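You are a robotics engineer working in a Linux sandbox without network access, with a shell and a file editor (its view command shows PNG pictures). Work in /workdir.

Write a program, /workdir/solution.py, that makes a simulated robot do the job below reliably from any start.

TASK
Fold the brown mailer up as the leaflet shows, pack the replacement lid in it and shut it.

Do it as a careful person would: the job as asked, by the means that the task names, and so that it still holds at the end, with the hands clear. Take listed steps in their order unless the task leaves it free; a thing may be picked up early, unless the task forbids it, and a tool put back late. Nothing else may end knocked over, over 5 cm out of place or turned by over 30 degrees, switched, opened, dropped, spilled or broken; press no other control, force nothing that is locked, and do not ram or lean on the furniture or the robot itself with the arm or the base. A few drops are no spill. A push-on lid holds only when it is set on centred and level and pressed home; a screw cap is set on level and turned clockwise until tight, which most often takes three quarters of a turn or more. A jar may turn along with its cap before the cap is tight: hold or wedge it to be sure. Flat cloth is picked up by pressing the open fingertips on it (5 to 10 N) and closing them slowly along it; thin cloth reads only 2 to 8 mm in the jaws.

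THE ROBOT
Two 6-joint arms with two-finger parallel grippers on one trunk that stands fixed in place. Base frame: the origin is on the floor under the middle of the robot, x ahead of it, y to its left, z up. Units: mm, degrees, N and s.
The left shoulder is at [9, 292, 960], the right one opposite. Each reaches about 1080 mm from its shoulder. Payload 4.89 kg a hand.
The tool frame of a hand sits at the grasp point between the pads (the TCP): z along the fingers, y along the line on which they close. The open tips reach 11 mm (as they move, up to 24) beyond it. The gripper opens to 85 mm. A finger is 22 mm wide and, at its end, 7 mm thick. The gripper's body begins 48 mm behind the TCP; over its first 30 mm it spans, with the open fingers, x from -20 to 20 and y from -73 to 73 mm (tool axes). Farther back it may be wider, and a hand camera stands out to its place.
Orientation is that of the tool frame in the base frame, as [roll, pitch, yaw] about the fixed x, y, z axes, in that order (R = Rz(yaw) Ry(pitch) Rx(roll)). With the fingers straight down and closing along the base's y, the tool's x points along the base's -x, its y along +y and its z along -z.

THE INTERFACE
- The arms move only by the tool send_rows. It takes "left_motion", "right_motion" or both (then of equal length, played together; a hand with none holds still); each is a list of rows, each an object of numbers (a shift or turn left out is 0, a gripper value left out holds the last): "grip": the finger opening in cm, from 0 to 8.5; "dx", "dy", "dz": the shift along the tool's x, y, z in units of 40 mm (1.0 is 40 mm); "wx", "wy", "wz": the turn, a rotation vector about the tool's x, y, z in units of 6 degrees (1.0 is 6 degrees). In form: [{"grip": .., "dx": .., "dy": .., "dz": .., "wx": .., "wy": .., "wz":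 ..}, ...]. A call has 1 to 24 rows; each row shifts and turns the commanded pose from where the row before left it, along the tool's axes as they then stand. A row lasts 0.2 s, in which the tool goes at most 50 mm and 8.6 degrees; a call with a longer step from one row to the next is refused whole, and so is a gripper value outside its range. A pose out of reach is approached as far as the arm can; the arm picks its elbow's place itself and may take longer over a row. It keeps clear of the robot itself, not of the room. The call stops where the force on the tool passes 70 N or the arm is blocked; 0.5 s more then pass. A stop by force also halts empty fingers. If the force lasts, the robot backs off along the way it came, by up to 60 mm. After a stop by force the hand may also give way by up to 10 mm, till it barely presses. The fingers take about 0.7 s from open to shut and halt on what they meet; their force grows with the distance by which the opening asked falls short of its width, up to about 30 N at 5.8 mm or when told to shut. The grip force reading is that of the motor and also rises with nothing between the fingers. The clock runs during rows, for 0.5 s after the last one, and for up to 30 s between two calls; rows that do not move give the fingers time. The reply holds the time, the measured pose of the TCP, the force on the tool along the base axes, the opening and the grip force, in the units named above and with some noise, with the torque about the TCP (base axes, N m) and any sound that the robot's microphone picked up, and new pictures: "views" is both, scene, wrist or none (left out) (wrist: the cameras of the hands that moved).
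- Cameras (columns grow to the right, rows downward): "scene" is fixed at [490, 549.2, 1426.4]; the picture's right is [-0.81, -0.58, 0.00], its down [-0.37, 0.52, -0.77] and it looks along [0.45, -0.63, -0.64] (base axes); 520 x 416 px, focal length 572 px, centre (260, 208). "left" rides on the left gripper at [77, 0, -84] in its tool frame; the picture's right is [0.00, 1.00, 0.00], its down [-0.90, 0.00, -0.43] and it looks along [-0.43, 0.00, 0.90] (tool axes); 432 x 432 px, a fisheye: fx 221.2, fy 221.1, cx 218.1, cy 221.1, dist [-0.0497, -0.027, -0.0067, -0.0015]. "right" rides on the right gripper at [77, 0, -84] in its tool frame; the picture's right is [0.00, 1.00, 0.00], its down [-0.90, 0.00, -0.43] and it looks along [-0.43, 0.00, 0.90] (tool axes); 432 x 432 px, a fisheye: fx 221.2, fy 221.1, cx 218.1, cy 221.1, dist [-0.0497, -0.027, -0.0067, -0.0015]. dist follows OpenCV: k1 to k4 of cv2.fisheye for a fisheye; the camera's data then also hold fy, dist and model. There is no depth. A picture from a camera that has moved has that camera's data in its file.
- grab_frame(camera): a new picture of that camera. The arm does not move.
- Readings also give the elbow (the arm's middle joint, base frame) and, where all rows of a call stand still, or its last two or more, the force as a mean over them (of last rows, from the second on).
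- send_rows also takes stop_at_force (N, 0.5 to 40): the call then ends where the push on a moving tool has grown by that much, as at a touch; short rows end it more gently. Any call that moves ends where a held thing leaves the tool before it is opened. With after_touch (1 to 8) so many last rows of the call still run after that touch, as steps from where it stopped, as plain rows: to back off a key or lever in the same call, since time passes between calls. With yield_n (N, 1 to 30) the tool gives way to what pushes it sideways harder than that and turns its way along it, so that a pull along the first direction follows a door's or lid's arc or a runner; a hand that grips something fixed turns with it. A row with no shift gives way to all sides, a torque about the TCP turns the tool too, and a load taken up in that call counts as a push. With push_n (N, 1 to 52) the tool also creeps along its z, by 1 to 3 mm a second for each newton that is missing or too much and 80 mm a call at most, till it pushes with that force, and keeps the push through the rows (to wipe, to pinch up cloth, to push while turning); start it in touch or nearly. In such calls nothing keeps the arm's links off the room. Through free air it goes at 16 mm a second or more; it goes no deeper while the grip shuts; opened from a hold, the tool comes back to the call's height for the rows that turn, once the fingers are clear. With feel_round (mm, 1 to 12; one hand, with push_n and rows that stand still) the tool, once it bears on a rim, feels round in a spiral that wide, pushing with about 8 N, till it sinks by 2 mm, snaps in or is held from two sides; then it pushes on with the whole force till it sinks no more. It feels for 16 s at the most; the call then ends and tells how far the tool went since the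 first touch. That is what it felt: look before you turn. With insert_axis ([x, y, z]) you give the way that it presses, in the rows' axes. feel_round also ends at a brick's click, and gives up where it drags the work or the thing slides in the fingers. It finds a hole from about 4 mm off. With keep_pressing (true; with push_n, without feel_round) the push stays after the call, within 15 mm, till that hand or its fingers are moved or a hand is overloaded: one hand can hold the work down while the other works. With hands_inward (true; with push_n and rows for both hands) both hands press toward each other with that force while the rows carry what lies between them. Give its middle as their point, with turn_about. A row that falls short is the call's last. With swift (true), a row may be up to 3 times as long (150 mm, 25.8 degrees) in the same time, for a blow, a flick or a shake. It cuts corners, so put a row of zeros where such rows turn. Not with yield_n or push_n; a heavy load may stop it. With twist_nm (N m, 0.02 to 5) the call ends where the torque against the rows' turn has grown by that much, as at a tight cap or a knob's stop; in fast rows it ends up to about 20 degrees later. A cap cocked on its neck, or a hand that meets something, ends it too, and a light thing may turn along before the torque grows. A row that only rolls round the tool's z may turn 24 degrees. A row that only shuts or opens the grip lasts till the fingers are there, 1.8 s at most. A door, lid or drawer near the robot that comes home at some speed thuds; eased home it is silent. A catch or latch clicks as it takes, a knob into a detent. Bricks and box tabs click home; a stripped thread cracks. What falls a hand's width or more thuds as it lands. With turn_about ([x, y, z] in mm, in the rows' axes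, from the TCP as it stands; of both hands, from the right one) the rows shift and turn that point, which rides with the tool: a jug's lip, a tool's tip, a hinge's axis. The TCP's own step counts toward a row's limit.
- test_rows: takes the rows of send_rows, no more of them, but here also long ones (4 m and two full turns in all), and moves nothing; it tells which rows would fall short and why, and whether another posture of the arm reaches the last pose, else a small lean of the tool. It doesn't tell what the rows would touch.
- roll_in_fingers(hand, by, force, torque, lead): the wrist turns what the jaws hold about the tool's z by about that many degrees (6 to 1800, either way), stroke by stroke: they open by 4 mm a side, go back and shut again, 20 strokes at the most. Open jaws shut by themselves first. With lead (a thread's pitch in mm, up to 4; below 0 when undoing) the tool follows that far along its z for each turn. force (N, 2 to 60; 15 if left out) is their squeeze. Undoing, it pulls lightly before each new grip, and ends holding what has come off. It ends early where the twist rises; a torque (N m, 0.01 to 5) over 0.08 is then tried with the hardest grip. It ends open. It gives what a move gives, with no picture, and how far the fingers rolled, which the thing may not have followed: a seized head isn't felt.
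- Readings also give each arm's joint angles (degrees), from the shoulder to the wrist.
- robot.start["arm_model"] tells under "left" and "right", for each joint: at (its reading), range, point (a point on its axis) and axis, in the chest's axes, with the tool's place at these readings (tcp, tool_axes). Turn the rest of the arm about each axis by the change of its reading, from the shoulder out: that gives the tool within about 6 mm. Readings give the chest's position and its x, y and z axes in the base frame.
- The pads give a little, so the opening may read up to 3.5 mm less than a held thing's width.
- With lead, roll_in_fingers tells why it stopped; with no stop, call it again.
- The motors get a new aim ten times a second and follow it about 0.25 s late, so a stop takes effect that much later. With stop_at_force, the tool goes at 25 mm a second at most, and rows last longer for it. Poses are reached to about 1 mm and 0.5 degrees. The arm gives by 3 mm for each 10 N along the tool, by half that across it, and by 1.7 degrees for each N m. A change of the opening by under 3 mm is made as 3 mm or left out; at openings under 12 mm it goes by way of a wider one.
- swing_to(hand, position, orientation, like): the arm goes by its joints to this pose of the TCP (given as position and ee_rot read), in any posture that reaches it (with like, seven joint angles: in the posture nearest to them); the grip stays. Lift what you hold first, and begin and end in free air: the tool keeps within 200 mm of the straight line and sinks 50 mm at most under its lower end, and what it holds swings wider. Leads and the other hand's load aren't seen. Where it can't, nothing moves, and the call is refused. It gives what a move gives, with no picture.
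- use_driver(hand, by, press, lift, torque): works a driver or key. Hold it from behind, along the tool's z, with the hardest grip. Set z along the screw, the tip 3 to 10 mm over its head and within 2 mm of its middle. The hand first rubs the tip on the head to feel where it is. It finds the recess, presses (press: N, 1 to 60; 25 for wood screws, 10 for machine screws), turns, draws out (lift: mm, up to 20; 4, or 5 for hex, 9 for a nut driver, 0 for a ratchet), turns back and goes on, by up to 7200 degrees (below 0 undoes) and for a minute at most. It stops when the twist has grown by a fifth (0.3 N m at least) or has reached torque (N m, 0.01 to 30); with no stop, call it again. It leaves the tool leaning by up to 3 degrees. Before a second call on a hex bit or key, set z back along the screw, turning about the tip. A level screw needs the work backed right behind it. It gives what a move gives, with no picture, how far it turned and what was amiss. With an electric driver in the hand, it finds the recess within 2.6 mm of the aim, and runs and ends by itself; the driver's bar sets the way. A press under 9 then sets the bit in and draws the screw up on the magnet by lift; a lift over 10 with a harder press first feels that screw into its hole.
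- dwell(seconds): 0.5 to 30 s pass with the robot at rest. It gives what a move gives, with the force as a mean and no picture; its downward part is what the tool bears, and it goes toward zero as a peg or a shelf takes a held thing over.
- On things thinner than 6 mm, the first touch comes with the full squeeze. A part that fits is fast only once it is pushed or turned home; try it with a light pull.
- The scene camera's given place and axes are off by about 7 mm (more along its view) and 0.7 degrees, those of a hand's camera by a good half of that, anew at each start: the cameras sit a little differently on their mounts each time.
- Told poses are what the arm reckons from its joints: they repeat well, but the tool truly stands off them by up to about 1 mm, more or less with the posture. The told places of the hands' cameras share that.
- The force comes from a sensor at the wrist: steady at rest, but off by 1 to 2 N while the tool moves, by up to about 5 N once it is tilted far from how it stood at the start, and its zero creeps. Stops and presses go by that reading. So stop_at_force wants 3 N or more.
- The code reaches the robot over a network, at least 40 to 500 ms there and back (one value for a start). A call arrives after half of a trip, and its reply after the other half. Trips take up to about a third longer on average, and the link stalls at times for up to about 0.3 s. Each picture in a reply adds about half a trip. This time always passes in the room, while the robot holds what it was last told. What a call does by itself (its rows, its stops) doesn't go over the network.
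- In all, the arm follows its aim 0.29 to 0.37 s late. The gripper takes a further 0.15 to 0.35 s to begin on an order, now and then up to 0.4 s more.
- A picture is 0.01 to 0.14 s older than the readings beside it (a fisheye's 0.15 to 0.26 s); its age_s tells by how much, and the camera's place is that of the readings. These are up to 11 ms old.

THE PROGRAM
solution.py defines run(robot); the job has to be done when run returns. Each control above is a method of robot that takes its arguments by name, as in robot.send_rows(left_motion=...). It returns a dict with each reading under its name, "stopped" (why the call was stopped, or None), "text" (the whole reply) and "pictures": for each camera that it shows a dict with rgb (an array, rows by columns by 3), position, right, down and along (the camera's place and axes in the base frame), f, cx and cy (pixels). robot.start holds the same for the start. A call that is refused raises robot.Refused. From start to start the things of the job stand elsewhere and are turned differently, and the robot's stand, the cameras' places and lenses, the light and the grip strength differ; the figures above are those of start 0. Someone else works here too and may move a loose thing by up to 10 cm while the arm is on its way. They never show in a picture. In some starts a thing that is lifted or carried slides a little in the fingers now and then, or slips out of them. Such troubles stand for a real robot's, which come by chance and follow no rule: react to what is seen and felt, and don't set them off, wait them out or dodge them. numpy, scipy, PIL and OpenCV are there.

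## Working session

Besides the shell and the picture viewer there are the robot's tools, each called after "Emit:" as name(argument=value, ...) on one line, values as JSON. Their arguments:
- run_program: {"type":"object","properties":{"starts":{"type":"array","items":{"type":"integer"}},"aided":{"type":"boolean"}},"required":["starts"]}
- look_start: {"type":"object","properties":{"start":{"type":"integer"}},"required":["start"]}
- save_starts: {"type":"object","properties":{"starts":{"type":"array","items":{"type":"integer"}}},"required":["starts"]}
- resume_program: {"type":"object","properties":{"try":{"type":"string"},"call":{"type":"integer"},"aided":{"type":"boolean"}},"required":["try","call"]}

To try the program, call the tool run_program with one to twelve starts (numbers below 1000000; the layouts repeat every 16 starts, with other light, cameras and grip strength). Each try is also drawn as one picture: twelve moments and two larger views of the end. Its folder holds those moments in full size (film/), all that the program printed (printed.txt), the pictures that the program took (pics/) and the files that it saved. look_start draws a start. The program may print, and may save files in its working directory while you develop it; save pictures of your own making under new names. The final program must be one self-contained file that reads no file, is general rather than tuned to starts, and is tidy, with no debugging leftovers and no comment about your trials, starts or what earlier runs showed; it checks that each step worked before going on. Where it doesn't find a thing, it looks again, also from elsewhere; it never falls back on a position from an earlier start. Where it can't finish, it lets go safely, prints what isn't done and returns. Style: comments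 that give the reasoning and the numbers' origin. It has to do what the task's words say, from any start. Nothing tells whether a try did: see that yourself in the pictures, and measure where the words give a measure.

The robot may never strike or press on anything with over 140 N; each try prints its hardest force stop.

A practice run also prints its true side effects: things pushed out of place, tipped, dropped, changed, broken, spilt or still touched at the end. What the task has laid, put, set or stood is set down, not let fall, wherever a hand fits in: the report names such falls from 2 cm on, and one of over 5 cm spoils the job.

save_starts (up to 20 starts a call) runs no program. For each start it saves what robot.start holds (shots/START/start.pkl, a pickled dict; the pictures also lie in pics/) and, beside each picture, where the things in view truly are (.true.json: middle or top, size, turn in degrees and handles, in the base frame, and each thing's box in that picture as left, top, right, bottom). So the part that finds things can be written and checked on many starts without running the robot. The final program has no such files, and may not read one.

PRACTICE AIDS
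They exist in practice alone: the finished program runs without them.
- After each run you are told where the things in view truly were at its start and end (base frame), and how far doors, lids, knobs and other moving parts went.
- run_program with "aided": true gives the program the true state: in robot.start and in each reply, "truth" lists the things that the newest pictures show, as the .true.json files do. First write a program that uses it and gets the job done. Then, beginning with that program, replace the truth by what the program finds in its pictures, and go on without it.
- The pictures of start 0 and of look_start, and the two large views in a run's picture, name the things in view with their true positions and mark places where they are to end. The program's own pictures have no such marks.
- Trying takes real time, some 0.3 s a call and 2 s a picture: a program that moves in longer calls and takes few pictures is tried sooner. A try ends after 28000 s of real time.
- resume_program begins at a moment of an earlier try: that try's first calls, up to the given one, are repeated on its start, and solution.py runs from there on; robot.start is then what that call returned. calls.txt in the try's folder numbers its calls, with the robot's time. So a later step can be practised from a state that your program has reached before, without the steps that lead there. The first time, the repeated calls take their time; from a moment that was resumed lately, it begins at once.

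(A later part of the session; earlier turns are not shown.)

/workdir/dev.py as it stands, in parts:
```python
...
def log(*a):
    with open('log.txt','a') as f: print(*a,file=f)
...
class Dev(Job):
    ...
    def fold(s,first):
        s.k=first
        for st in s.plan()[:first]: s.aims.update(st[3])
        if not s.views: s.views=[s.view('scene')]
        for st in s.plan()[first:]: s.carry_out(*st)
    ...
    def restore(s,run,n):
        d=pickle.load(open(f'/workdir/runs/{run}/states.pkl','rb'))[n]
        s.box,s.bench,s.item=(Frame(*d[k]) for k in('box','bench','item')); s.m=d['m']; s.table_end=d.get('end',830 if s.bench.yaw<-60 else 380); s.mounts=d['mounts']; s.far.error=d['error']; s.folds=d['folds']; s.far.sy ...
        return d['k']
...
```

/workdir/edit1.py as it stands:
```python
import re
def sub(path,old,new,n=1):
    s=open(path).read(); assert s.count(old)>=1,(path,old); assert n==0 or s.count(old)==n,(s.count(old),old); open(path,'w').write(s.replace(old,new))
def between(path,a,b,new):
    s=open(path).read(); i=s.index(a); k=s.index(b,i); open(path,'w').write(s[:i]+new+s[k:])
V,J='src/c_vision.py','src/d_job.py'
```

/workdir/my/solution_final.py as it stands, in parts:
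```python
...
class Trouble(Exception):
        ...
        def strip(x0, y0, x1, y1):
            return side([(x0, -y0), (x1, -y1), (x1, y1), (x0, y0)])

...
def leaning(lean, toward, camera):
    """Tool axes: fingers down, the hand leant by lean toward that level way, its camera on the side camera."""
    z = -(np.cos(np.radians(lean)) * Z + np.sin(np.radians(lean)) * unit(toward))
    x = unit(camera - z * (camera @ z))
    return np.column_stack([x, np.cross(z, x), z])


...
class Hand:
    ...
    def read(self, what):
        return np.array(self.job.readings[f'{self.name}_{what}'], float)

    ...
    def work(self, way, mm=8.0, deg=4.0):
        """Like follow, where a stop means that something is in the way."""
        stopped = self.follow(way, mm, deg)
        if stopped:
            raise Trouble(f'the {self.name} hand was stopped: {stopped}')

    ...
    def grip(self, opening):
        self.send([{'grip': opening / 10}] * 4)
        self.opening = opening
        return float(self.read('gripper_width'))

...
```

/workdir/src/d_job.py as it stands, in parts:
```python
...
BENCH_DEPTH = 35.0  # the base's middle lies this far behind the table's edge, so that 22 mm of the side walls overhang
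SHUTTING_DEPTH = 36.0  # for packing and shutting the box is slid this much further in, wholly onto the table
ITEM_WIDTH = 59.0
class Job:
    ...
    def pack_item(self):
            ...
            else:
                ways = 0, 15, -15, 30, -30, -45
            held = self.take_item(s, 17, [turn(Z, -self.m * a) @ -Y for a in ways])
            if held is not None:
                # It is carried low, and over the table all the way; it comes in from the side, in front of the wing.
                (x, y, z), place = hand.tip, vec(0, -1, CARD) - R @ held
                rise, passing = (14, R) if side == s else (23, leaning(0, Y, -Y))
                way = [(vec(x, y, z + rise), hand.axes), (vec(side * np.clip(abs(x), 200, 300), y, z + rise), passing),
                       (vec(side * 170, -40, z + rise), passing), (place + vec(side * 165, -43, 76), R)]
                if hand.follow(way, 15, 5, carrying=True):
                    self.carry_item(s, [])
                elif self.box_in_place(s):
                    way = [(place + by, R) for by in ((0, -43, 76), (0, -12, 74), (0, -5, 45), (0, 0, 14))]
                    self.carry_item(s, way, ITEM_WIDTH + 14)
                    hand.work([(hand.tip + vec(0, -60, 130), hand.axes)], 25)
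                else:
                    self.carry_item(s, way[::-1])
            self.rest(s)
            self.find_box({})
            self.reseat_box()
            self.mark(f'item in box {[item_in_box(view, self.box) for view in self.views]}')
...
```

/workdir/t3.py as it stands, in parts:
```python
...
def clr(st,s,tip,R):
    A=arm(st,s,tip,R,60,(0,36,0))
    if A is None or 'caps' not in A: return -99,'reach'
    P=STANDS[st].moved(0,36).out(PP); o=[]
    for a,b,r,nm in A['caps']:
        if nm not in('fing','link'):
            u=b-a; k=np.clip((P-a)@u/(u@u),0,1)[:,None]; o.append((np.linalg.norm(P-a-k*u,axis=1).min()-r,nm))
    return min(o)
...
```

Emit:
resume_program(try="094_start250", call=792, aided=true)

```text
start 250: the program crashed; ended at 1920 s after 208 calls; force stops 0; side effects: post lid on the floor; post lid was dropped, not set down; picture: runs/099_start250/film.png
truly, at the start (base frame, mm): brown mailer middle [732.0, -92.0, 741.0], turned -67.0 degrees; replacement lid middle [686.0, -339.0, 756.0], turned 31.0 degrees; brown mailer inside top [735.0, -91.0, 743.0], turned -67.0 degrees; brown mailer left inner wall middle [659.0, 80.0, 741.0], turned to 0.0 degrees (shut 90.0, open 0.0); brown mailer left wall top middle [672.0, 51.0, 741.0], turned to 0.0 degrees (shut 90.0, open 0.0); brown mailer right front ear middle [699.0, -231.0, 741.0], turned to -0.0 degrees (shut 90.0, open 0.0); brown mailer left front ear middle [610.0, -19.0, 741.0], turned to -0.0 degrees (shut 90.0, open 0.0); brown mailer left outer wall middle [684.0, 21.0, 741.0], turned to -0.0 degrees (shut 90.0, open 0.0); brown mailer right inner wall middle [804.0, -264.0, 741.0], turned to 0.0 degrees (shut 90.0, open 0.0); brown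 mailer right wall top middle [792.0, -235.0, 741.0], turned to 0.0 degrees (shut 90.0, open 0.0); brown mailer left back ear middle [765.0, 46.0, 741.0], turned to 0.0 degrees (shut 90.0, open 0.0); brown mailer right outer wall middle [779.0, -205.0, 741.0], turned to -0.0 degrees (shut 90.0, open 0.0); brown mailer front wall middle [653.0, -125.0, 741.0], turned to 0.0 degrees (shut 90.0, open 0.0); brown mailer left lid wing middle [849.0, 69.0, 741.0], turned to 0.0 degrees (shut 90.0, open 0.0); brown mailer right back ear middle [854.0, -165.0, 741.0], turned to 0.0 degrees (shut 90.0, open 0.0); brown mailer back wall middle [811.0, -59.0, 741.0], turned to -0.0 degrees (shut 90.0, open 0.0)
truly, at the end (base frame, mm): brown mailer middle [660.0, 248.0, 741.0], turned -89.0 degrees; replacement lid middle [107.0, 412.0, 13.0], turned -48.0 degrees; brown mailer inside top [664.0, 248.0, 743.0], turned -89.0 degrees; brown mailer left lid wing middle [697.0, 329.0, 857.0], turned to 96.0 degrees (shut 90.0, open 0.0); brown mailer left wall top middle [659.0, 338.0, 799.0], turned to 93.2 degrees (shut 90.0, open 0.0); brown mailer left outer wall middle [658.0, 342.0, 771.0], turned to 89.5 degrees (shut 90.0, open 0.0); brown mailer left inner wall middle [659.0, 334.0, 771.0], turned to 86.1 degrees (shut 90.0, open 0.0); brown mailer tuck flap middle [705.0, 249.0, 925.0], turned to 53.7 degrees (shut 90.0, open 0.0); brown mailer lid middle [720.0, 249.0, 854.0], turned to -5.3 degrees (shut 90.0, open 0.0); brown mailer front wall middle [604.0, 247.0, 770.0], turned to 89.6 degrees (shut 90.0, open 0.0)
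truly, parts that move: brown mailer left inner wall turns from 90 (shut) to 0 (open) degrees: 0 at the start, 0 to 86.1 on the way, 86.1 at the end; brown mailer left wall top turns from 90 (shut) to 0 (open) degrees: 0 at the start, 0 to 93.2 on the way, 93.2 at the end; brown mailer right front ear turns from 90 (shut) to 0 (open) degrees: -0 at the start, -0 to -0 on the way, -0 at the end; brown mailer left front ear turns from 90 (shut) to 0 (open) degrees: -0 at the start, -0 to 89.5 on the way, 89.5 at the end; brown mailer left outer wall turns from 90 (shut) to 0 (open) degrees: -0 at the start, -0 to 89.5 on the way, 89.5 at the end; brown mailer right inner wall turns from 90 (shut) to 0 (open) degrees: 0 at the start, 0 to 89.2 on the way, 89.2 at the end; brown mailer right wall top turns from 90 (shut) to 0 (open) degrees: 0 at the start, 0 to 90.1 on the way, 90.1 at the end; brown mailer left back ear turns from 90 (shut) to 0 (open) degrees: 0 at the start, 0 to 0 on the way, 0 at the end
While packing the replacement lid: the replacement lid was not found.
While packing the replacement lid: the replacement lid was not found.
While packing the replacement lid: the replacement lid was not found.
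Traceback (most recent call last):
  File "solution.py", line 15, in run
    j.fold(k)
    ~~~~~~^^^
  File "/workdir/dev.py", line 82, in fold
    for st in s.plan()[first:]: s.carry_out(*st)
                                ~~~~~~~~~~~^^^^^
  File "/workdir/src/d_job.py", line 948, in carry_out
    raise Trouble('it failed three times')
dev.Trouble: it failed three times
```

```bash
cd /workdir; ./lastlog | cut -c1-260
```

```text
/workdir/runs/099_start250/
#796 item 1.84
#803 item close 1.89
#806 item close 1.91
   item [0.3 2.3 9. ] at [579.5  65. ]
#810 item gripped 58.3
   MOVED replacement lid [684.0, -338.0, 758.0] [661.0, -5.0, 772.0]
   MOVED replacement lid [661.0, -5.0, 772.0] [619.0, 81.0, 837.0]
#813 gain 0.03
   MOVED replacement lid [619.0, 81.0, 837.0] [190.0, 358.0, 24.0]
   TEXT heard: thud
   MOVED replacement lid [190.0, 358.0, 24.0] [107.0, 412.0, 13.0]
   dropped by the test
#816 item carried False
#830 item in box [np.float32(0.0), np.float32(0.0)]
#833 item 0.82
#843 item 0.77
#852 item 0.89
#860 item 0.90
#868 item 0.79
#871 trouble the replacement lid was not found: off [1.8 1.4] -0.3 | Li=86 Lo=90 Lt=93 Lw=96 flap=54 front=90 lid=-5 | l F[ 0 -1  0] w0.0 r F[-1  0  0] w0.0
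#886 FAILED 11 packing the re | m 0.89 | err [-1.9 -1.6  0.1] | bench [-3.6 34.   1.3] | 
#889 item 0.80
#899 item 0.93
#908 item 0.86
#915 item 0.87
#921 item 0.80
#924 trouble the replacement lid was not found: off [1.8 1.3] -0.3 | Li=86 Lo=90 Lt=93 Lw=96 flap=54 front=90 lid=-5 | l F[ 0 -1  0] w0.0 r F[-1  0 -1] w0.0
#939 FAILED 11 packing the re | m 0.90 | err [-1.9 -1.6  0.1] | bench [-3.6 33.9  1.3] | 
#942 item 0.81
#951 item 0.92
#961 item 0.86
#971 item 0.89
#983 item 0.79
#986 trouble the replacement lid was not found: off [1.8 1.4] -0.2 | Li=86 Lo=90 Lt=93 Lw=96 flap=54 front=90 lid=-5 | l F[ 1 -1  0] w0.0 r F[0 0 0] w0.0
#1000 FAILED 11 packing the re | m 0.90 | err [-1.8 -1.5  0.1] | bench [-3.5 34.   1.3] | 
```

```bash
cd /workdir; cat > e.py <<'E'
from edit1 import *
sub(J,"SHUTTING_DEPTH = 36.0  # for packing and shutting the box is slid this much further in, wholly onto the table","SHUTTING_DEPTH = 70.0  # for packing and shutting the box is slid this much further in, well onto the table")
sub(J,"(vec(side * 170, -40, z + rise), passing), (place + vec(side * 165, -43, 76), R)]","(vec(side * 190, -10, z + rise), passing), (place + vec(side * 180, -15, 76), R)]")
sub(J,"way = [(place + by, R) for by in ((0, -43, 76), (0, -12, 74), (0, -5, 45), (0, 0, 14))]","way = [(place + by, R) for by in ((side * 145, -43, 76), (0, -43, 76), (0, -12, 74), (0, -5, 45), (0, 0, 14))]")
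E
python e.py; grep -h "DONE 9" runs/081_start24[357]/log.txt runs/094_start2{48,49,51}/log.txt | cut -c1-140; cat t3.py | head -40; grep -n "^def \|^class " chk.py kin.py fake.py
```

```text
#715 DONE 9 folding a wing | m 0.84 0.80 0.78 0.74 | err [ 1.1 -1.8  0.2] | bench [-1.6 -2.1  1. ] | Lw=101(96)
#688 DONE 9 folding a wing | m 0.84 0.79 0.77 0.75 | err [ 1.3 -1.2  0.4] | bench [10.   1.3  1.3] | Lw=102(96)
#693 DONE 9 folding a wing | m 0.89 0.84 0.82 0.80 | err [ 2.1 -1.7  0.4] | bench [-6.5 -3.2  0. ] | Lw=100(96)
#765 DONE 9 folding a wing | m 0.88 0.83 0.81 0.78 | err [-2.8 -0.6  0.3] | bench [ 4.4 -1.7  1.6] | Lw=98(95)
#745 DONE 9 folding a wing | m 0.89 0.85 0.84 0.80 | err [-0.7  1.4 -0.3] | bench [10.9 -1.  -0.1] | Lw=100(96)
#739 DONE 9 folding a wing | m 0.88 0.86 0.83 0.82 | err [-1.9 -0.8  0.2] | bench [-5.8 -5.3  1.9] | Lw=98(95)
from fake import *
folds={'back':90,'front':90,'lid':-5,'flap':54}
for s in(1,-1): folds.update({('outer',s):90,('top',s):93,('inner',s):86,('wing',s):95,('front ear',s):90,('back ear',s):90})
def dense(k):
    o=np.array(PANELS[k][3],float); P=np.vstack([o+t*(np.roll(o,-1,0)-o) for t in np.arange(0,1,.1)]); Q,t=placed(k,folds)
    return np.column_stack([P,np.full(len(P),1.5)])@Q.T+t
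PP=np.vstack([dense(k) for k in PANELS])
def clr(st,s,tip,R):
    A=arm(st,s,tip,R,60,(0,36,0))
    if A is None or 'caps' not in A: return -99,'reach'
    P=STANDS[st].moved(0,36).out(PP); o=[]
    for a,b,r,nm in A['caps']:
        if nm not in('fing','link'):
            u=b-a; k=np.clip((P-a)@u/(u@u),0,1)[:,None]; o.append((np.linalg.norm(P-a-k*u,axis=1).min()-r,nm))
    return min(o)
if __name__=='__main__':
  for st,s in (('C',-1),('B',-1),('A',1),('A',-1)):
    print(st,s,'base',STANDS[st].moved(0,36).into([60,-420*s,740]))
    for lean in (0,17):
      for z in (18,45):
        R=leaning(lean,-Y,-Y); print(' lean',lean,'z',z)
        for y in (250,200,150,100,50,0,-40):
            print('   y',y,' '.join('%4.0f %-4s'%clr(st,s,vec(x,y,z),R) for x in ((-260,-215,-165,165,215,260) if s<0 else (165,215,260))))
chk.py:5:def boxpts(x0,x1,y0,y1,b0,b1,st=4):
chk.py:9:def cloud(w):
chk.py:28:def gaps(tip,R,w,folds,skip=()):
chk.py:39:def arm(st,s,tip,R,w=0,box=None):
chk.py:42:def wallB(A):
chk.py:45:def show(tag,s,tip,R,w=0,folds=None,other=None,skip=(),box=None):
chk.py:58:def az(a,s=1): return vec(s*np.cos(np.radians(a)),np.sin(np.radians(a)),0)
chk.py:62:def allpts(tip,R,w): return tip+np.vstack(list(cloud(w).values()))[::2]@R.T
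chk.py:63:def armclear(A,B):
chk.py:66:def score(s,tip,R,w,folds,other,skip=(),tree=None,stands='AB',box=None):
chk.py:83:def worst(m,n=3): return ' '.join('%s=%.0f'%(k,v) for k,v in sorted(m.items(),key=lambda kv:kv[1])[:n])
kin.py:4:def ik(h,p,R):
kin.py:24:def segd(a,b,c,d):
kin.py:28:def clear(A,B):
kin.py:30:def low(A): return min((min(a[2],b[2])-r-740,n) for a,b,r,n in A['caps'] if n not in('fing',))
fake.py:4:def panelpts(k,folds):
fake.py:7:class Fake:
fake.py:56:class Dry(Job):
fake.py:68:def dry_all(st,only=None,panels=False):
```

```bash
cd /workdir; sed -i 's/(0,36,0)/(0,DEPTH,0)/; s/moved(0,36)/moved(0,DEPTH)/g; s/^from fake import \*/from fake import *\nDEPTH=70/' t3.py; cat > t21.py <<'E'
import t3
from t3 import *
from scipy.spatial.transform import Slerp
R=leaning(17,-Y,-Y)
def path(way):
    for (p,A),(q,B) in zip(way,way[1:]):
        sl=Slerp([0,1],Rotation.from_matrix([A,B]))
        yield min(((*clr(st,s,p+k*(q-p),sl(k).as_matrix()),) for k in np.linspace(0,1,6)))
for D,pts in ((36,((170,-40),(165,-43),(145,-43))),(70,((170,-40),(165,-43),(145,-43))),(70,((190,-10),(180,-15),(145,-43))),(70,((190,-25),(180,-25),(145,-43)))):
  t3.DEPTH=D; print(D,pts)
  for st,s,side in (('C',-1,1),('B',-1,1),('A',1,1),('A',-1,1),('A',-1,-1),('B',-1,-1),('C',-1,-1)):
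    rise,passing=(14,R) if side==s else (23,leaning(0,Y,-Y)); z=6; place=vec(0,-3,9)
    a,b,c=pts
    way=[(vec(side*218,283-D,z+rise),passing),(vec(side*a[0],a[1],z+rise),passing),(place+vec(side*b[0],b[1],76),R),(place+vec(side*c[0],c[1],76),R),(place+vec(0,-43,76),R),(place+vec(0,-12,74),R),(place,R)]
    print('  ',st,s,side,' | '.join('%4.0f %-5s'%v for v in path(way)))
E
python t21.py
```

```text
36 ((170, -40), (165, -43), (145, -43))
   C -1 1   41 w1    |   42 w1    |   84 w3    |   65 w3    |   35 w3    |   23 w3   
   B -1 1   41 w1    |   44 w1    |   84 w3    |   65 w3    |   35 w3    |   23 w3   
   A 1 1   64 w3    |   65 w3    |   84 w3    |   65 w3    |   35 w3    |   23 w3   
   A -1 1  -99 reach |   65 w3    |   84 w3    |   65 w3    |   35 w3    |   23 w3   
   A -1 -1   64 w3    |   65 w3    |   84 w3    |   65 w3    |   35 w3    |   23 w3   
   B -1 -1   64 w3    |   65 w3    |   84 w3    |   65 w3    |   35 w3    |   23 w3   
   C -1 -1   64 w3    |   65 w3    |   84 w3    |   65 w3    |   35 w3    |   23 w3   
70 ((170, -40), (165, -43), (145, -43))
   C -1 1   41 w1    |   43 w1    |   84 w3    |   65 w3    |   35 w3    |   23 w3   
   B -1 1   41 w1    |   46 w1    |   84 w3    |   65 w3    |   35 w3    |   23 w3   
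   A 1 1   65 w3    |   65 w3    |   84 w3    |   65 w3    |   35 w3    |   23 w3   
   A -1 1  -99 reach |   65 w3    |   84 w3    |   65 w3    |   35 w3    |   23 w3   
   A -1 -1   65 w3    |   65 w3    |   84 w3    |   65 w3    |   35 w3    |   23 w3   
   B -1 -1   65 w3    |   65 w3    |   84 w3    |   65 w3    |   35 w3    |   23 w3   
   C -1 -1   65 w3    |   65 w3    |   84 w3    |   65 w3    |   35 w3    |   23 w3   
70 ((190, -10), (180, -15), (145, -43))
   C -1 1   41 w1    |   41 w1    |   83 w1    |   65 w3    |   35 w3    |   23 w3   
   B -1 1   41 w1    |   41 w1    |   84 w3    |   65 w3    |   35 w3    |   23 w3   
   A 1 1   77 w3    |   79 w3    |   84 w3    |   65 w3    |   35 w3    |   23 w3   
   A -1 1  -99 reach |   73 w3    |   84 w3    |   65 w3    |   35 w3    |   23 w3   
   A -1 -1   77 w3    |   79 w3    |   84 w3    |   65 w3    |   35 w3    |   23 w3   
   B -1 -1   77 w3    |   79 w3    |   84 w3    |   65 w3    |   35 w3    |   23 w3   
   C -1 -1   77 w3    |   79 w3    |   84 w3    |   65 w3    |   35 w3    |   23 w3   
70 ((190, -25), (180, -25), (145, -43))
   C -1 1   41 w1    |   41 w1    |   84 w3    |   65 w3    |   35 w3    |   23 w3   
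   B -1 1   41 w1    |   42 w1    |   84 w3    |   65 w3    |   35 w3    |   23 w3   
   A 1 1   79 w3    |   79 w3    |   84 w3    |   65 w3    |   35 w3    |   23 w3   
   A -1 1  -99 reach |   77 w3    |   84 w3    |   65 w3    |   35 w3    |   23 w3   
   A -1 -1   78 w2    |   79 w3    |   84 w3    |   65 w3    |   35 w3    |   23 w3   
   B -1 -1   79 w3    |   79 w3    |   84 w3    |   65 w3    |   35 w3    |   23 w3   
   C -1 -1   79 w3    |   79 w3    |   84 w3    |   65 w3    |   35 w3    |   23 w3   
```

```bash
cd /workdir; cat > solution.py <<'E'
import sys; sys.path.insert(0,'/workdir')
from dev import *
def run(robot):
    t=robot.start['time']
    import pickle,glob
    for run,n in (('081_start243',715),('081_start247',693),('094_start249',745),('094_start251',739),('094_start248',765)):
        L=[l for l in open(f'/workdir/runs/{run}/calls.txt') if l.split() and l.split()[0].rstrip(':.')==str(n)]
        if open('/workdir/which.txt').read().strip()==run: break
    j=Dev(robot); k=j.restore(run,n); j.only=('trouble','gain','item')
    j.fold(k)
E
echo 081_start243 > which.txt
```

```text
(no output)
```

Emit:
resume_program(try="081_start243", call=715, aided=true)

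```text
start 243: the program ran to its end; ended at 1740 s after 162 calls; force stops 0; side effects: none; picture: runs/100_start243/film.png
truly, at the start (base frame, mm): brown mailer middle [598.0, 566.0, 741.0], turned 8.0 degrees; replacement lid middle [691.0, 350.0, 756.0], turned 157.0 degrees; brown mailer inside top [597.0, 570.0, 743.0], turned 8.0 degrees; brown mailer left back ear middle [472.0, 633.0, 741.0], turned to 0.0 degrees (shut 90.0, open 0.0); brown mailer left lid wing middle [471.0, 720.0, 741.0], turned to 0.0 degrees (shut 90.0, open 0.0); brown mailer left wall top middle [444.0, 544.0, 741.0], turned to 0.0 degrees (shut 90.0, open 0.0); brown mailer left outer wall middle [476.0, 549.0, 741.0], turned to -0.0 degrees (shut 90.0, open 0.0); brown mailer left inner wall middle [413.0, 540.0, 741.0], turned to 0.0 degrees (shut 90.0, open 0.0); brown mailer back wall middle [586.0, 651.0, 741.0], turned to -0.0 degrees (shut 90.0, open 0.0); brown mailer lid middle [574.0, 734.0, 741.0], turned to -0.0 degrees (shut 90.0, open 0.0); brown mailer left front ear middle [496.0, 467.0, 741.0], turned to -0.0 degrees (shut 90.0, open 0.0); brown mailer tuck flap middle [562.0, 814.0, 741.0], turned to -0.0 degrees (shut 90.0, open 0.0); brown mailer front wall middle [610.0, 482.0, 741.0], turned to 0.0 degrees (shut 90.0, open 0.0); brown mailer right lid wing middle [676.0, 750.0, 741.0], turned to 0.0 degrees (shut 90.0, open 0.0); brown mailer right back ear middle [699.0, 666.0, 741.0], turned to 0.0 degrees (shut 90.0, open 0.0); brown mailer right outer wall middle [719.0, 584.0, 741.0], turned to -0.0 degrees (shut 90.0, open 0.0)
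truly, at the end (base frame, mm): brown mailer left wall top middle [573.0, 485.0, 799.0], turned to 93.1 degrees (shut 90.0, open 0.0); brown mailer left outer wall middle [570.0, 487.0, 771.0], turned to 89.5 degrees (shut 90.0, open 0.0); brown mailer left lid wing middle [581.0, 478.0, 776.0], turned to 96.0 degrees (shut 90.0, open 0.0); brown mailer left inner wall middle [576.0, 482.0, 771.0], turned to 86.2 degrees (shut 90.0, open 0.0); brown mailer lid middle [637.0, 422.0, 797.0], turned to 91.5 degrees (shut 90.0, open 0.0); brown mailer back wall middle [676.0, 461.0, 771.0], turned to 90.9 degrees (shut 90.0, open 0.0); brown mailer front wall middle [597.0, 381.0, 770.0], turned to 89.5 degrees (shut 90.0, open 0.0); brown mailer right wall top middle [701.0, 358.0, 800.0], turned to 85.5 degrees (shut 90.0, open 0.0)
truly, parts that move: brown mailer left back ear turns from 90 (shut) to 0 (open) degrees: 0 at the start, -51.2 to 148.8 on the way, 89.5 at the end; brown mailer left lid wing turns from 90 (shut) to 0 (open) degrees: 0 at the start, 0 to 161.1 on the way, 96 at the end; brown mailer left wall top turns from 90 (shut) to 0 (open) degrees: 0 at the start, 0 to 99.5 on the way, 93.1 at the end; brown mailer left outer wall turns from 90 (shut) to 0 (open) degrees: -0 at the start, -0 to 90.4 on the way, 89.5 at the end; brown mailer left inner wall turns from 90 (shut) to 0 (open) degrees: 0 at the start, 0 to 109.3 on the way, 86.2 at the end; brown mailer back wall turns from 90 (shut) to 0 (open) degrees: -0 at the start, -0 to 152.7 on the way, 90.9 at the end; brown mailer lid turns from 90 (shut) to 0 (open) degrees: -0 at the start, -62.7 to 91.5 on the way, 91.5 at the end; brown mailer left front ear turns from 90 (shut) to 0 (open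) degrees: -0 at the start, -33 to 150.6 on the way, 89.5 at the end
```

```bash
cd /workdir; ./lastlog | cut -c1-260; echo 094_start249 > which.txt
```

```text
/workdir/runs/100_start243/
#724 gain 0.00
#760 DONE 10 folding the tu | m 0.89 0.88 0.80 0.71 | err [ 1.  -1.5 -0. ] | bench [-2.  70.1  0.6] | lid=-4(-5) flap=52(54)
#763 item 1.46
#767 item close 1.96
#770 item close 1.91
   item [-2.  1.  3.] at [215.5 282.6]
#774 item gripped 58.7
   MOVED replacement lid [945.0, 409.0, 759.0] [762.0, 278.0, 810.0]
   MOVED replacement lid [762.0, 278.0, 810.0] [754.0, 279.0, 838.0]
#777 gain 0.00
#779 item carried True
#793 item in box [np.float32(1.0), np.float32(1.0)]
   packed [ 3.1 -2.4] -143
#803 DONE 11 packing the re | m 0.86 | err [ 1.  -1.5  0.1] | bench [-2.  70.2  0.7] | 
#806 gain 0.00
#826 DONE 12 lowering the l | m 0.90 0.90 0.60 0.61 | err [ 1.1 -1.7  0. ] | bench [-2.3 74.1  0.7] | lid=51(51) flap=68(66)
#829 gain 0.00
#877 DONE 13 tucking the fl | m 0.87 0.86 0.78 0.62 | err [ 1.4 -1.9 -0. ] | bench [-1.8 70.7  0.7] | lid=89(92) flap=88(88)
```

Emit:
resume_program(try="094_start249", call=745, aided=true)

```text
start 249: the program ran to its end; ended at 1698 s after 163 calls; force stops 0; side effects: none; picture: runs/101_start249/film.png
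truly, at the start (base frame, mm): brown mailer middle [456.0, 560.0, 741.0], turned -55.0 degrees; replacement lid middle [681.0, 388.0, 756.0], turned -156.0 degrees; brown mailer inside top [459.0, 562.0, 743.0], turned -55.0 degrees; brown mailer left inner wall middle [349.0, 713.0, 741.0], turned to 0.0 degrees (shut 90.0, open 0.0); brown mailer left wall top middle [367.0, 687.0, 741.0], turned to 0.0 degrees (shut 90.0, open 0.0); brown mailer left outer wall middle [386.0, 661.0, 741.0], turned to -0.0 degrees (shut 90.0, open 0.0); brown mailer left back ear middle [459.0, 702.0, 741.0], turned to 0.0 degrees (shut 90.0, open 0.0); brown mailer left front ear middle [321.0, 606.0, 741.0], turned to -0.0 degrees (shut 90.0, open 0.0); brown mailer left lid wing middle [537.0, 742.0, 741.0], turned to 0.0 degrees (shut 90.0, open 0.0); brown mailer back wall middle [526.0, 609.0, 741.0], turned to -0.0 degrees (shut 90.0, open 0.0); brown mailer front wall middle [386.0, 511.0, 741.0], turned to 0.0 degrees (shut 90.0, open 0.0); brown mailer lid middle [595.0, 657.0, 741.0], turned to -0.0 degrees (shut 90.0, open 0.0)
truly, at the end (base frame, mm): brown mailer left wall top middle [562.0, 430.0, 799.0], turned to 93.5 degrees (shut 90.0, open 0.0); brown mailer left outer wall middle [559.0, 433.0, 771.0], turned to 89.5 degrees (shut 90.0, open 0.0); brown mailer left inner wall middle [564.0, 428.0, 771.0], turned to 85.7 degrees (shut 90.0, open 0.0); brown mailer lid middle [625.0, 366.0, 797.0], turned to 91.5 degrees (shut 90.0, open 0.0); brown mailer back wall middle [665.0, 405.0, 771.0], turned to 90.9 degrees (shut 90.0, open 0.0); brown mailer front wall middle [584.0, 326.0, 770.0], turned to 89.4 degrees (shut 90.0, open 0.0); brown mailer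 right wall top middle [688.0, 302.0, 799.0], turned to 91.1 degrees (shut 90.0, open 0.0)
truly, parts that move: brown mailer left inner wall turns from 90 (shut) to 0 (open) degrees: 0 at the start, 0 to 99.3 on the way, 85.7 at the end; brown mailer left wall top turns from 90 (shut) to 0 (open) degrees: 0 at the start, 0 to 99.6 on the way, 93.5 at the end; brown mailer left outer wall turns from 90 (shut) to 0 (open) degrees: -0 at the start, -0 to 90.4 on the way, 89.5 at the end; brown mailer left back ear turns from 90 (shut) to 0 (open) degrees: 0 at the start, -41.5 to 151.1 on the way, 89.5 at the end; brown mailer left front ear turns from 90 (shut) to 0 (open) degrees: -0 at the start, -27.9 to 143.5 on the way, 89.5 at the end; brown mailer left lid wing turns from 90 (shut) to 0 (open) degrees: 0 at the start, 0 to 161.1 on the way, 96 at the end; brown mailer back wall turns from 90 (shut) to 0 (open) degrees: -0 at the start, -0 to 150.2 on the way, 90.9 at the end; brown mailer front wall turns from 90 (shut) to 0 (open) degrees: 0 at the start, 0 to 147 on the way, 89.4 at the end
```

```bash
cd /workdir; ./lastlog | cut -c1-260
```

```text
/workdir/runs/101_start249/
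#753 gain 0.00
#791 DONE 10 folding the tu | m 0.89 0.89 0.83 0.72 | err [-1.   1.3 -0.4] | bench [10.5 68.4  0. ] | lid=-6(-6) flap=53(55)
#794 item 1.54
#801 item close 1.95
#804 item close 1.86
   item [-1.2 -0.3 -4. ] at [215.4 279.2]
#811 item gripped 58.8
   MOVED replacement lid [919.0, 365.0, 759.0] [743.0, 222.0, 809.0]
   MOVED replacement lid [743.0, 222.0, 809.0] [734.0, 223.0, 837.0]
#814 gain 0.00
#816 item carried True
#833 item in box [np.float32(1.0), np.float32(1.0)]
   packed [-1.5 -0.4] -127
#841 DONE 11 packing the re | m 0.88 | err [-1.   1.6 -0.4] | bench [10.5 68.7 -0. ] | 
#846 gain 0.00
#864 DONE 12 lowering the l | m 0.89 0.89 0.62 0.59 | err [-0.6  1.3 -0.3] | bench [10.9 74.8 -0.3] | lid=51(51) flap=65(65)
#869 gain 0.00
#908 DONE 13 tucking the fl | m 0.85 0.84 0.78 0.67 | err [-1.3  0.8 -0.3] | bench [10.  74.6 -0.5] | lid=89(92) flap=83(88)
```

```bash
cd /workdir; cat > solution.py <<'E'
import sys; sys.path.insert(0,'/workdir')
from dev import *
class T(Dev):
    drops=0
    def carry_item(s,h,way,*a):
        if s.drops<3 and len(way)==5:
            hand=s.hands[h]
            if s.drops==1: hand.work(way[:1],15,5)
            if s.drops==2: hand.work(way[:2],15,5)
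            s.drops+=1
            hand.grip(66); hand.grip(52); log('   dropped by the test')
        super().carry_item(h,way,*a)
    def find_item(s):
        try: return super().find_item()
        finally: log('   true',s.T['replacement lid'])
def run(robot):
    j=T(robot); k=j.restore('101_start249',791); j.only=('trouble','shoved','gain','item')
    j.fold(k)
E
```

```text
(no output)
```

Emit:
resume_program(try="101_start249", call=791, aided=true)

```text
start 249: the program crashed; ended at 2410 s after 596 calls; force stops 0; side effects: post lid was dropped, not set down; replacement lid was let fall 8 cm into its place; picture: runs/102_start249/film.png
truly, at the start (base frame, mm): brown mailer middle [456.0, 560.0, 741.0], turned -55.0 degrees; replacement lid middle [681.0, 388.0, 756.0], turned -156.0 degrees; brown mailer inside top [459.0, 562.0, 743.0], turned -55.0 degrees; brown mailer left inner wall middle [349.0, 713.0, 741.0], turned to 0.0 degrees (shut 90.0, open 0.0); brown mailer left wall top middle [367.0, 687.0, 741.0], turned to 0.0 degrees (shut 90.0, open 0.0); brown mailer left outer wall middle [386.0, 661.0, 741.0], turned to -0.0 degrees (shut 90.0, open 0.0); brown mailer left back ear middle [459.0, 702.0, 741.0], turned to 0.0 degrees (shut 90.0, open 0.0); brown mailer left front ear middle [321.0, 606.0, 741.0], turned to -0.0 degrees (shut 90.0, open 0.0); brown mailer left lid wing middle [537.0, 742.0, 741.0], turned to 0.0 degrees (shut 90.0, open 0.0); brown mailer back wall middle [526.0, 609.0, 741.0], turned to -0.0 degrees (shut 90.0, open 0.0); brown mailer front wall middle [386.0, 511.0, 741.0], turned to 0.0 degrees (shut 90.0, open 0.0); brown mailer lid middle [595.0, 657.0, 741.0], turned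 to -0.0 degrees (shut 90.0, open 0.0)
truly, at the end (base frame, mm): brown mailer middle [618.0, 366.0, 741.0], turned -46.0 degrees; replacement lid middle [699.0, 214.0, 756.0], turned -175.0 degrees; brown mailer inside top [621.0, 369.0, 743.0], turned -46.0 degrees; brown mailer left lid wing middle [594.0, 454.0, 858.0], turned to 95.9 degrees (shut 90.0, open 0.0); brown mailer tuck flap middle [658.0, 405.0, 926.0], turned to 55.1 degrees (shut 90.0, open 0.0); brown mailer left wall top middle [555.0, 430.0, 799.0], turned to 93.5 degrees (shut 90.0, open 0.0); brown mailer lid middle [665.0, 412.0, 854.0], turned to -10.0 degrees (shut 90.0, open 0.0); brown mailer left outer wall middle [553.0, 433.0, 771.0], turned to 89.5 degrees (shut 90.0, open 0.0); brown mailer left inner wall middle [558.0, 428.0, 771.0], turned to 85.7 degrees (shut 90.0, open 0.0); brown mailer back wall middle [659.0, 405.0, 771.0], turned to 90.6 degrees (shut 90.0, open 0.0); brown mailer right lid wing middle [706.0, 340.0, 858.0], turned to 94.3 degrees (shut 90.0, open 0.0); brown mailer front wall middle [578.0, 326.0, 770.0], turned to 89.7 degrees (shut 90.0, open 0.0); brown mailer right wall top middle [682.0, 302.0, 799.0], turned to 91.0 degrees (shut 90.0, open 0.0); brown mailer right inner wall middle [679.0, 304.0, 771.0], turned to 88.2 degrees (shut 90.0, open 0.0)
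truly, parts that move: brown mailer left inner wall turns from 90 (shut) to 0 (open) degrees: 0 at the start, 0 to 85.7 on the way, 85.7 at the end; brown mailer left wall top turns from 90 (shut) to 0 (open) degrees: 0 at the start, 0 to 93.6 on the way, 93.5 at the end; brown mailer left outer wall turns from 90 (shut) to 0 (open) degrees: -0 at the start, -0 to 89.5 on the way, 89.5 at the end; brown mailer left back ear turns from 90 (shut) to 0 (open) degrees: 0 at the start, 0 to 0 on the way, 0 at the end; brown mailer left front ear turns from 90 (shut) to 0 (open) degrees: -0 at the start, -0 to 89.5 on the way, 89.5 at the end; brown mailer left lid wing turns from 90 (shut) to 0 (open) degrees: 0 at the start, 0 to 96.2 on the way, 95.9 at the end; brown mailer back wall turns from 90 (shut) to 0 (open) degrees: -0 at the start, -0 to 91.2 on the way, 90.6 at the end; brown mailer front wall turns from 90 (shut) to 0 (open) degrees: 0 at the start, 0 to 89.7 on the way, 89.7 at the end
While packing the replacement lid: the replacement lid could not be put in the box.
While packing the replacement lid: the replacement lid could not be put in the box.
While packing the replacement lid: the replacement lid could not be put in the box.
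Traceback (most recent call last):
  File "solution.py", line 18, in run
    j.fold(k)
    ~~~~~~^^^
  File "/workdir/dev.py", line 82, in fold
    for st in s.plan()[first:]: s.carry_out(*st)
                                ~~~~~~~~~~~^^^^^
  File "/workdir/src/d_job.py", line 948, in carry_out
    raise Trouble('it failed three times')
dev.Trouble: it failed three times
```

```bash
cd /workdir; ./lastlog | cut -c1-330
```

```text
/workdir/runs/102_start249/
#795 item 1.51
#802 item close 1.95
#805 item close 1.86
   item [-1.2 -0.3 -4. ] at [215.4 279.2]
   true {'name': 'replacement lid', 'centre': [920.0, 367.0, 756.0], 'size': [73.0, 59.0, 32.0], 'yaw': -156.0, 'tilt': 0, 'foot_top_z': [740.0, 772.0]}
#809 item gripped 58.8
   MOVED replacement lid [919.0, 366.0, 759.0] [743.0, 223.0, 809.0]
   MOVED replacement lid [743.0, 223.0, 809.0] [735.0, 223.0, 838.0]
#812 gain 0.00
   MOVED replacement lid [735.0, 223.0, 838.0] [699.0, 214.0, 756.0]
   dropped by the test
#815 item carried False
#832 item in box [np.float32(0.0), np.float32(0.0)]
#835 item 1.78
#840 item close 1.70
#843 item close 1.87
   item [ 0.9 -4.  -5. ] at [163.5  16.3]
   true {'name': 'replacement lid', 'centre': [699.0, 214.0, 756.0], 'size': [73.0, 59.0, 32.0], 'yaw': -175.0, 'tilt': 0, 'foot_top_z': [740.0, 772.0]}
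#859 item in box [np.float32(0.0), np.float32(0.0)]
#862 item 1.77
#866 item close 1.72
#869 item close 1.88
   item [ 0.9 -2.3 -5. ] at [164.8  15.2]
   true {'name': 'replacement lid', 'centre': [699.0, 214.0, 756.0], 'size': [73.0, 59.0, 32.0], 'yaw': -175.0, 'tilt': 0, 'foot_top_z': [740.0, 772.0]}
#889 item in box [np.float32(0.0), np.float32(0.0)]
#892 item 1.79
#896 item close 1.73
#899 item close 1.90
   item [ 1.2 -3.1 -5. ] at [164.   15.5]
   true {'name': 'replacement lid', 'centre': [699.0, 214.0, 756.0], 'size': [73.0, 59.0, 32.0], 'yaw': -175.0, 'tilt': 0, 'foot_top_z': [740.0, 772.0]}
#919 item in box [np.float32(0.0), np.float32(0.009054794)]
#922 item 1.82
#926 item close 1.74
#929 item close 1.92
   item [ 0.4 -3.  -5. ] at [164.6  16. ]
   true {'name': 'replacement lid', 'centre': [699.0, 214.0, 756.0], 'size': [73.0, 59.0, 32.0], 'yaw': -175.0, 'tilt': 0, 'foot_top_z': [740.0, 772.0]}
#949 item in box [np.float32(0.0), np.float32(0.0)]
#952 item 1.82
#956 item close 1.72
#959 item close 1.91
   item [ 0.2 -2.2 -5. ] at [165.3  15.6]
   true {'name': 'replacement lid', 'centre': [699.0, 214.0, 756.0], 'size': [73.0, 59.0, 32.0], 'yaw': -175.0, 'tilt': 0, 'foot_top_z': [740.0, 772.0]}
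#979 item in box [np.float32(0.0), np.float32(0.0)]
#982 trouble the replacement lid could not be put in the box: off [ 0.6 -0.8] 0.3 | Li=86 Lo=90 Lt=94 Lw=96 Rt=91 Rw=94 back=91 flap=55 front=90 lid=-9 | l F[ 0  0 -1] w0.0 r F[1 1 0] w40.3
#992 FAILED 11 packing the re | m 0.88 | err [-0.7  1.1 -0.3] | bench [ 7.8 69.3 -0.3] | 
#995 item 1.83
#999 item close 1.73
#1002 item close 1.89
   item [ 1.4 -3.2 -5. ] at [163.8  15.4]
   true {'name': 'replacement lid', 'centre': [699.0, 214.0, 756.0], 'size': [73.0, 59.0, 32.0], 'yaw': -175.0, 'tilt': 0, 'foot_top_z': [740.0, 772.0]}
#1022 item in box [np.float32(0.0), np.float32(0.0)]
#1025 item 1.79
#1029 item close 1.72
#1032 item close 1.90
   item [ 1.3 -2.5 -5. ] at [164.4  15. ]
   true {'name': 'replacement lid', 'centre': [699.0, 214.0, 756.0], 'size': [73.0, 59.0, 32.0], 'yaw': -175.0, 'tilt': 0, 'foot_top_z': [740.0, 772.0]}
#1051 item in box [np.float32(0.0), np.float32(0.0)]
#1054 item 1.80
#1058 item close 1.75
#1061 item close 1.93
   item [ 0.7 -3.3 -5. ] at [164.1  15.9]
   true {'name': 'replacement lid', 'centre': [699.0, 214.0, 756.0], 'size': [73.0, 59.0, 32.0], 'yaw': -175.0, 'tilt': 0, 'foot_top_z': [740.0, 772.0]}
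#1082 item in box [np.float32(0.0), np.float32(0.0)]
#1085 item 1.81
#1089 item close 1.73
#1092 item close 1.92
   item [ 1.2 -3.3 -5. ] at [163.8  15.6]
   true {'name': 'replacement lid', 'centre': [699.0, 214.0, 756.0], 'size': [73.0, 59.0, 32.0], 'yaw': -175.0, 'tilt': 0, 'foot_top_z': [740.0, 772.0]}
#1114 item in box [np.float32(0.0), np.float32(0.0)]
#1117 item 1.81
#1121 item close 1.74
#1124 item close 1.93
   item [ 0.7 -3.7 -5. ] at [163.9  16.2]
   true {'name': 'replacement lid', 'centre': [699.0, 214.0, 756.0], 'size': [73.0, 59.0, 32.0], 'yaw': -175.0, 'tilt': 0, 'foot_top_z': [740.0, 772.0]}
#1144 item in box [np.float32(0.0), np.float32(0.0)]
#1147 item 1.79
#1151 item close 1.73
#1154 item close 1.93
   item [ 1.  -3.5 -5. ] at [163.8  15.9]
   true {'name': 'replacement lid', 'centre': [699.0, 214.0, 756.0], 'size': [73.0, 59.0, 32.0], 'yaw': -175.0, 'tilt': 0, 'foot_top_z': [740.0, 772.0]}
#1171 item in box [np.float32(0.0), np.float32(0.0)]
#1174 trouble the replacement lid could not be put in the box: off [ 0.8 -1.2] 0.3 | Li=86 Lo=90 Lt=94 Lw=96 Rt=91 Rw=94 back=91 flap=55 front=90 lid=-10 | l F[ 0 -1 -1] w0.0 r F[0 1 0] w40.3
#1190 FAILED 11 packing the re | m 0.88 | err [-0.9  1.5 -0.2] | bench [ 6.3 70.2 -0.4] | 
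#1193 item 1.78
#1199 item close 1.74
#1202 item close 1.94
   item [ 0.8 -3.9 -5. ] at [163.7  16.3]
   true {'name': 'replacement lid', 'centre': [699.0, 214.0, 756.0], 'size': [73.0, 59.0, 32.0], 'yaw': -175.0, 'tilt': 0, 'foot_top_z': [740.0, 772.0]}
#1221 item in box [np.float32(0.0), np.float32(0.0)]
#1224 item 1.76
#1228 item close 1.74
#1231 item close 1.93
   item [ 1.  -2.9 -5. ] at [164.2  15.5]
   true {'name': 'replacement lid', 'centre': [699.0, 214.0, 756.0], 'size': [73.0, 59.0, 32.0], 'yaw': -175.0, 'tilt': 0, 'foot_top_z': [740.0, 772.0]}
#1249 item in box [np.float32(0.0), np.float32(0.0)]
#1252 item 1.79
#1256 item close 1.74
#1259 item close 1.93
   item [ 1.  -3.1 -5. ] at [164.1  15.6]
   true {'name': 'replacement lid', 'centre': [699.0, 214.0, 756.0], 'size': [73.0, 59.0, 32.0], 'yaw': -175.0, 'tilt': 0, 'foot_top_z': [740.0, 772.0]}
#1281 item in box [np.float32(0.0), np.float32(0.0)]
#1284 item 1.79
#1288 item close 1.73
#1291 item close 1.93
   item [ 0.9 -2.9 -5. ] at [164.4  15.6]
   true {'name': 'replacement lid', 'centre': [699.0, 214.0, 756.0], 'size': [73.0, 59.0, 32.0], 'yaw': -175.0, 'tilt': 0, 'foot_top_z': [740.0, 772.0]}
#1313 item in box [np.float32(0.0), np.float32(0.0)]
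#1316 item 1.78
#1320 item close 1.75
#1323 item close 1.93
   item [ 1.  -3.1 -5. ] at [164.1  15.6]
   true {'name': 'replacement lid', 'centre': [699.0, 214.0, 756.0], 'size': [73.0, 59.0, 32.0], 'yaw': -175.0, 'tilt': 0, 'foot_top_z': [740.0, 772.0]}
#1345 item in box [np.float32(0.0), np.float32(0.0)]
#1348 item 1.80
#1352 item close 1.75
#1355 item close 1.94
   item [ 1.2 -3.1 -5. ] at [164.   15.4]
   true {'name': 'replacement lid', 'centre': [699.0, 214.0, 756.0], 'size': [73.0, 59.0, 32.0], 'yaw': -175.0, 'tilt': 0, 'foot_top_z': [740.0, 772.0]}
#1372 item in box [np.float32(0.0), np.float32(0.0)]
#1375 trouble the replacement lid could not be put in the box: off [ 0.7 -1. ] 0.3 | Li=86 Lo=90 Lt=94 Lw=96 Rt=91 Rw=94 back=91 flap=55 front=90 lid=-10 | l F[ 0  0 -1] w0.0 r F[2 1 0] w40.3
#1387 FAILED 11 packing the re | m 0.90 | err [-0.8  1.6 -0.2] | bench [ 5.9 70.6 -0.4] | 
```

```bash
cd /workdir; sed -n 1,45p chk.py; cat kin.py | head -32
```

```text
# offline checks: reach, arm-arm, gripper vs panels
import kin
from dev import *
STANDS={'A':Frame(625,250,-90),'B':Frame(587,364,-45),'C':Frame(559,327,-45)}
def boxpts(x0,x1,y0,y1,b0,b1,st=4):
    g=np.array(np.meshgrid(steps(x0,x1,st),steps(y0,y1,st),steps(b0,b1,st))).reshape(3,-1).T
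    m=(g[:,0]==x0)|(g[:,0]==x1)|(g[:,1]==y0)|(g[:,1]==y1)|(g[:,2]==b0)|(g[:,2]==b1)
    return g[m]*[1,1,-1]
def cloud(w):
    """gripper surface points in tool axes from the tips; dict part->points"""
    t=tip_length(w); out={}
    f=[]
    for b in np.arange(0,39,1.5):
        th=np.interp(b,[0,5,8,38],[6.5,7,13,13])
        for sy in(-1,1):
            for x in np.linspace(-11,11,9):
                for y in np.linspace(0,th,5): f.append([x,sy*(w/2+y),-b])
    out['fing']=np.array(f); f=[]
    for b in np.arange(39,t+100,3):
        hw=np.interp(b,[38,48,t+68,t+80,t+100],[w/2+13,w/2+30,65+w/10,65,43])
        for sy in(-1,1):
            for x in np.linspace(-19.5,19.5,7)*min(1,.6+(b-39)/30):
                for y in np.linspace(w/2 if b<t+52 else 0,hw,9): f.append([x,sy*y,-b])
    out['link']=np.array(f)
    a=np.radians(np.arange(0,360,10)); out['body']=np.array([[40*np.cos(q),42*np.sin(q),-b] for q in a for b in np.arange(t+80,t+200,6)])
    out['box']=boxpts(-58,-30,-17,17,t+85,t+130,6); out['cam']=boxpts(40,100,-15,15,t+80,t+115,6)
    return out
def gaps(tip,R,w,folds,skip=()):
    res=[]
    for part,P in cloud(w).items():
        W=tip+P@R.T
        for n,p in PANELS.items():
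            if n in skip: continue
            Q,t=placed(n,folds); L=(W-t)@Q
            d=depth_in(p[3],L[:,:2]); dz=np.abs(L[:,2]-1.5)-1.5
            g=np.where((d>0)&(dz<0),-np.minimum(d,3),np.hypot(np.maximum(-d,0),np.maximum(dz,0))).min()
            res.append((g,part,short(n)))
    return sorted(res)
def arm(st,s,tip,R,w=0,box=None):
    b=STANDS[st] if box is None else STANDS[st].moved(*box); Rw=b.axes@R
    return kin.ik('left' if s<0 else 'right',b.out(tip)-Rw[:,2]*tip_length(w),Rw)
def wallB(A):
    return min(WALL[0]-max(a@unit([1,-1,0]),b@unit([1,-1,0]))-r for a,b,r,n in A['caps'])
WALL=[516]
def show(tag,s,tip,R,w=0,folds=None,other=None,skip=(),box=None):
import numpy as np
from devlib import *
SG={'left':1,'right':-1}
def ik(h,p,R):
    """points of the arm for the start branch; returns dict or None"""
    s=SG[h]; B=np.array([60,420*s,960.]); z=R[:,2]; W=p-242*z
    d=W-B; r=np.hypot(d[0],d[1])
    if r<140: return None
    az=np.arctan2(d[1],d[0])+s*np.arcsin(134/r)
    f=np.array([np.cos(az),np.sin(az),0]); lat=np.array([-f[1],f[0],0]); inb=-s*lat
    a5=np.cross(z,lat); n=np.linalg.norm(a5)
    if n<0.2: return None
    a5/=n            # wrist-2 axis, pointing from wrist 1 to wrist 2
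    W2=W-100*a5; W1=W2-127*inb
    q=W1-B; x=q@f; y=q[2]; L=np.hypot(x,y)
    if L>816.5 or L<40: return dict(ok=False,L=L)
    flex=np.arccos(np.clip((L*L-425**2-392.2**2)/(2*425*392.2),-1,1))
    el=np.arctan2(y,x)+np.arctan2(392.2*np.sin(flex),425+392.2*np.cos(flex))
    E=B+425*(np.cos(el)*f+np.array([0,0,np.sin(el)]))
    q2=90-np.degrees(el); q7=np.degrees(np.arctan2(R[:,1]@a5,-(R[:,0]@a5)))*-s
    caps=[(B+138*inb,E+138*inb,58,'upper'),(E+150*inb,E-40*inb,58,'elbow'),(E+7*inb,W1,45,'fore'),(W1-20*inb,W2,45,'w1'),(W2-20*a5,W,45,'w2'),(W-20*z,p-100*z,42,'w3'),
      (p-68*z+45*R[:,1],p-68*z-45*R[:,1],25,'link'),(p-60*z,p+10*z,15,'fing'),(p-97*z,p-97*z+80*R[:,0],22,'cam')]
    return dict(ok=np.degrees(flex)<=164 and -95<=q2<=112,L=L,flex=np.degrees(flex),q1=-s*np.degrees(az),q2=q2,q7=q7,caps=caps,E=E+138*inb,W=W,W1=W1)
def segd(a,b,c,d):
    t=np.linspace(0,1,13)[:,None]; P=a+(b-a)*t; u=d-c
    k=np.clip((P-c)@u/(u@u),0,1)[:,None]
    return np.linalg.norm(P-c-k*u,axis=1).min()
def clear(A,B):
    return min((segd(a,b,c,d)-r-q,n,m) for a,b,r,n in A['caps'] for c,d,q,m in B['caps'])
def low(A): return min((min(a[2],b[2])-r-740,n) for a,b,r,n in A['caps'] if n not in('fing',))
if __name__=='__main__':
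    import pickle
```

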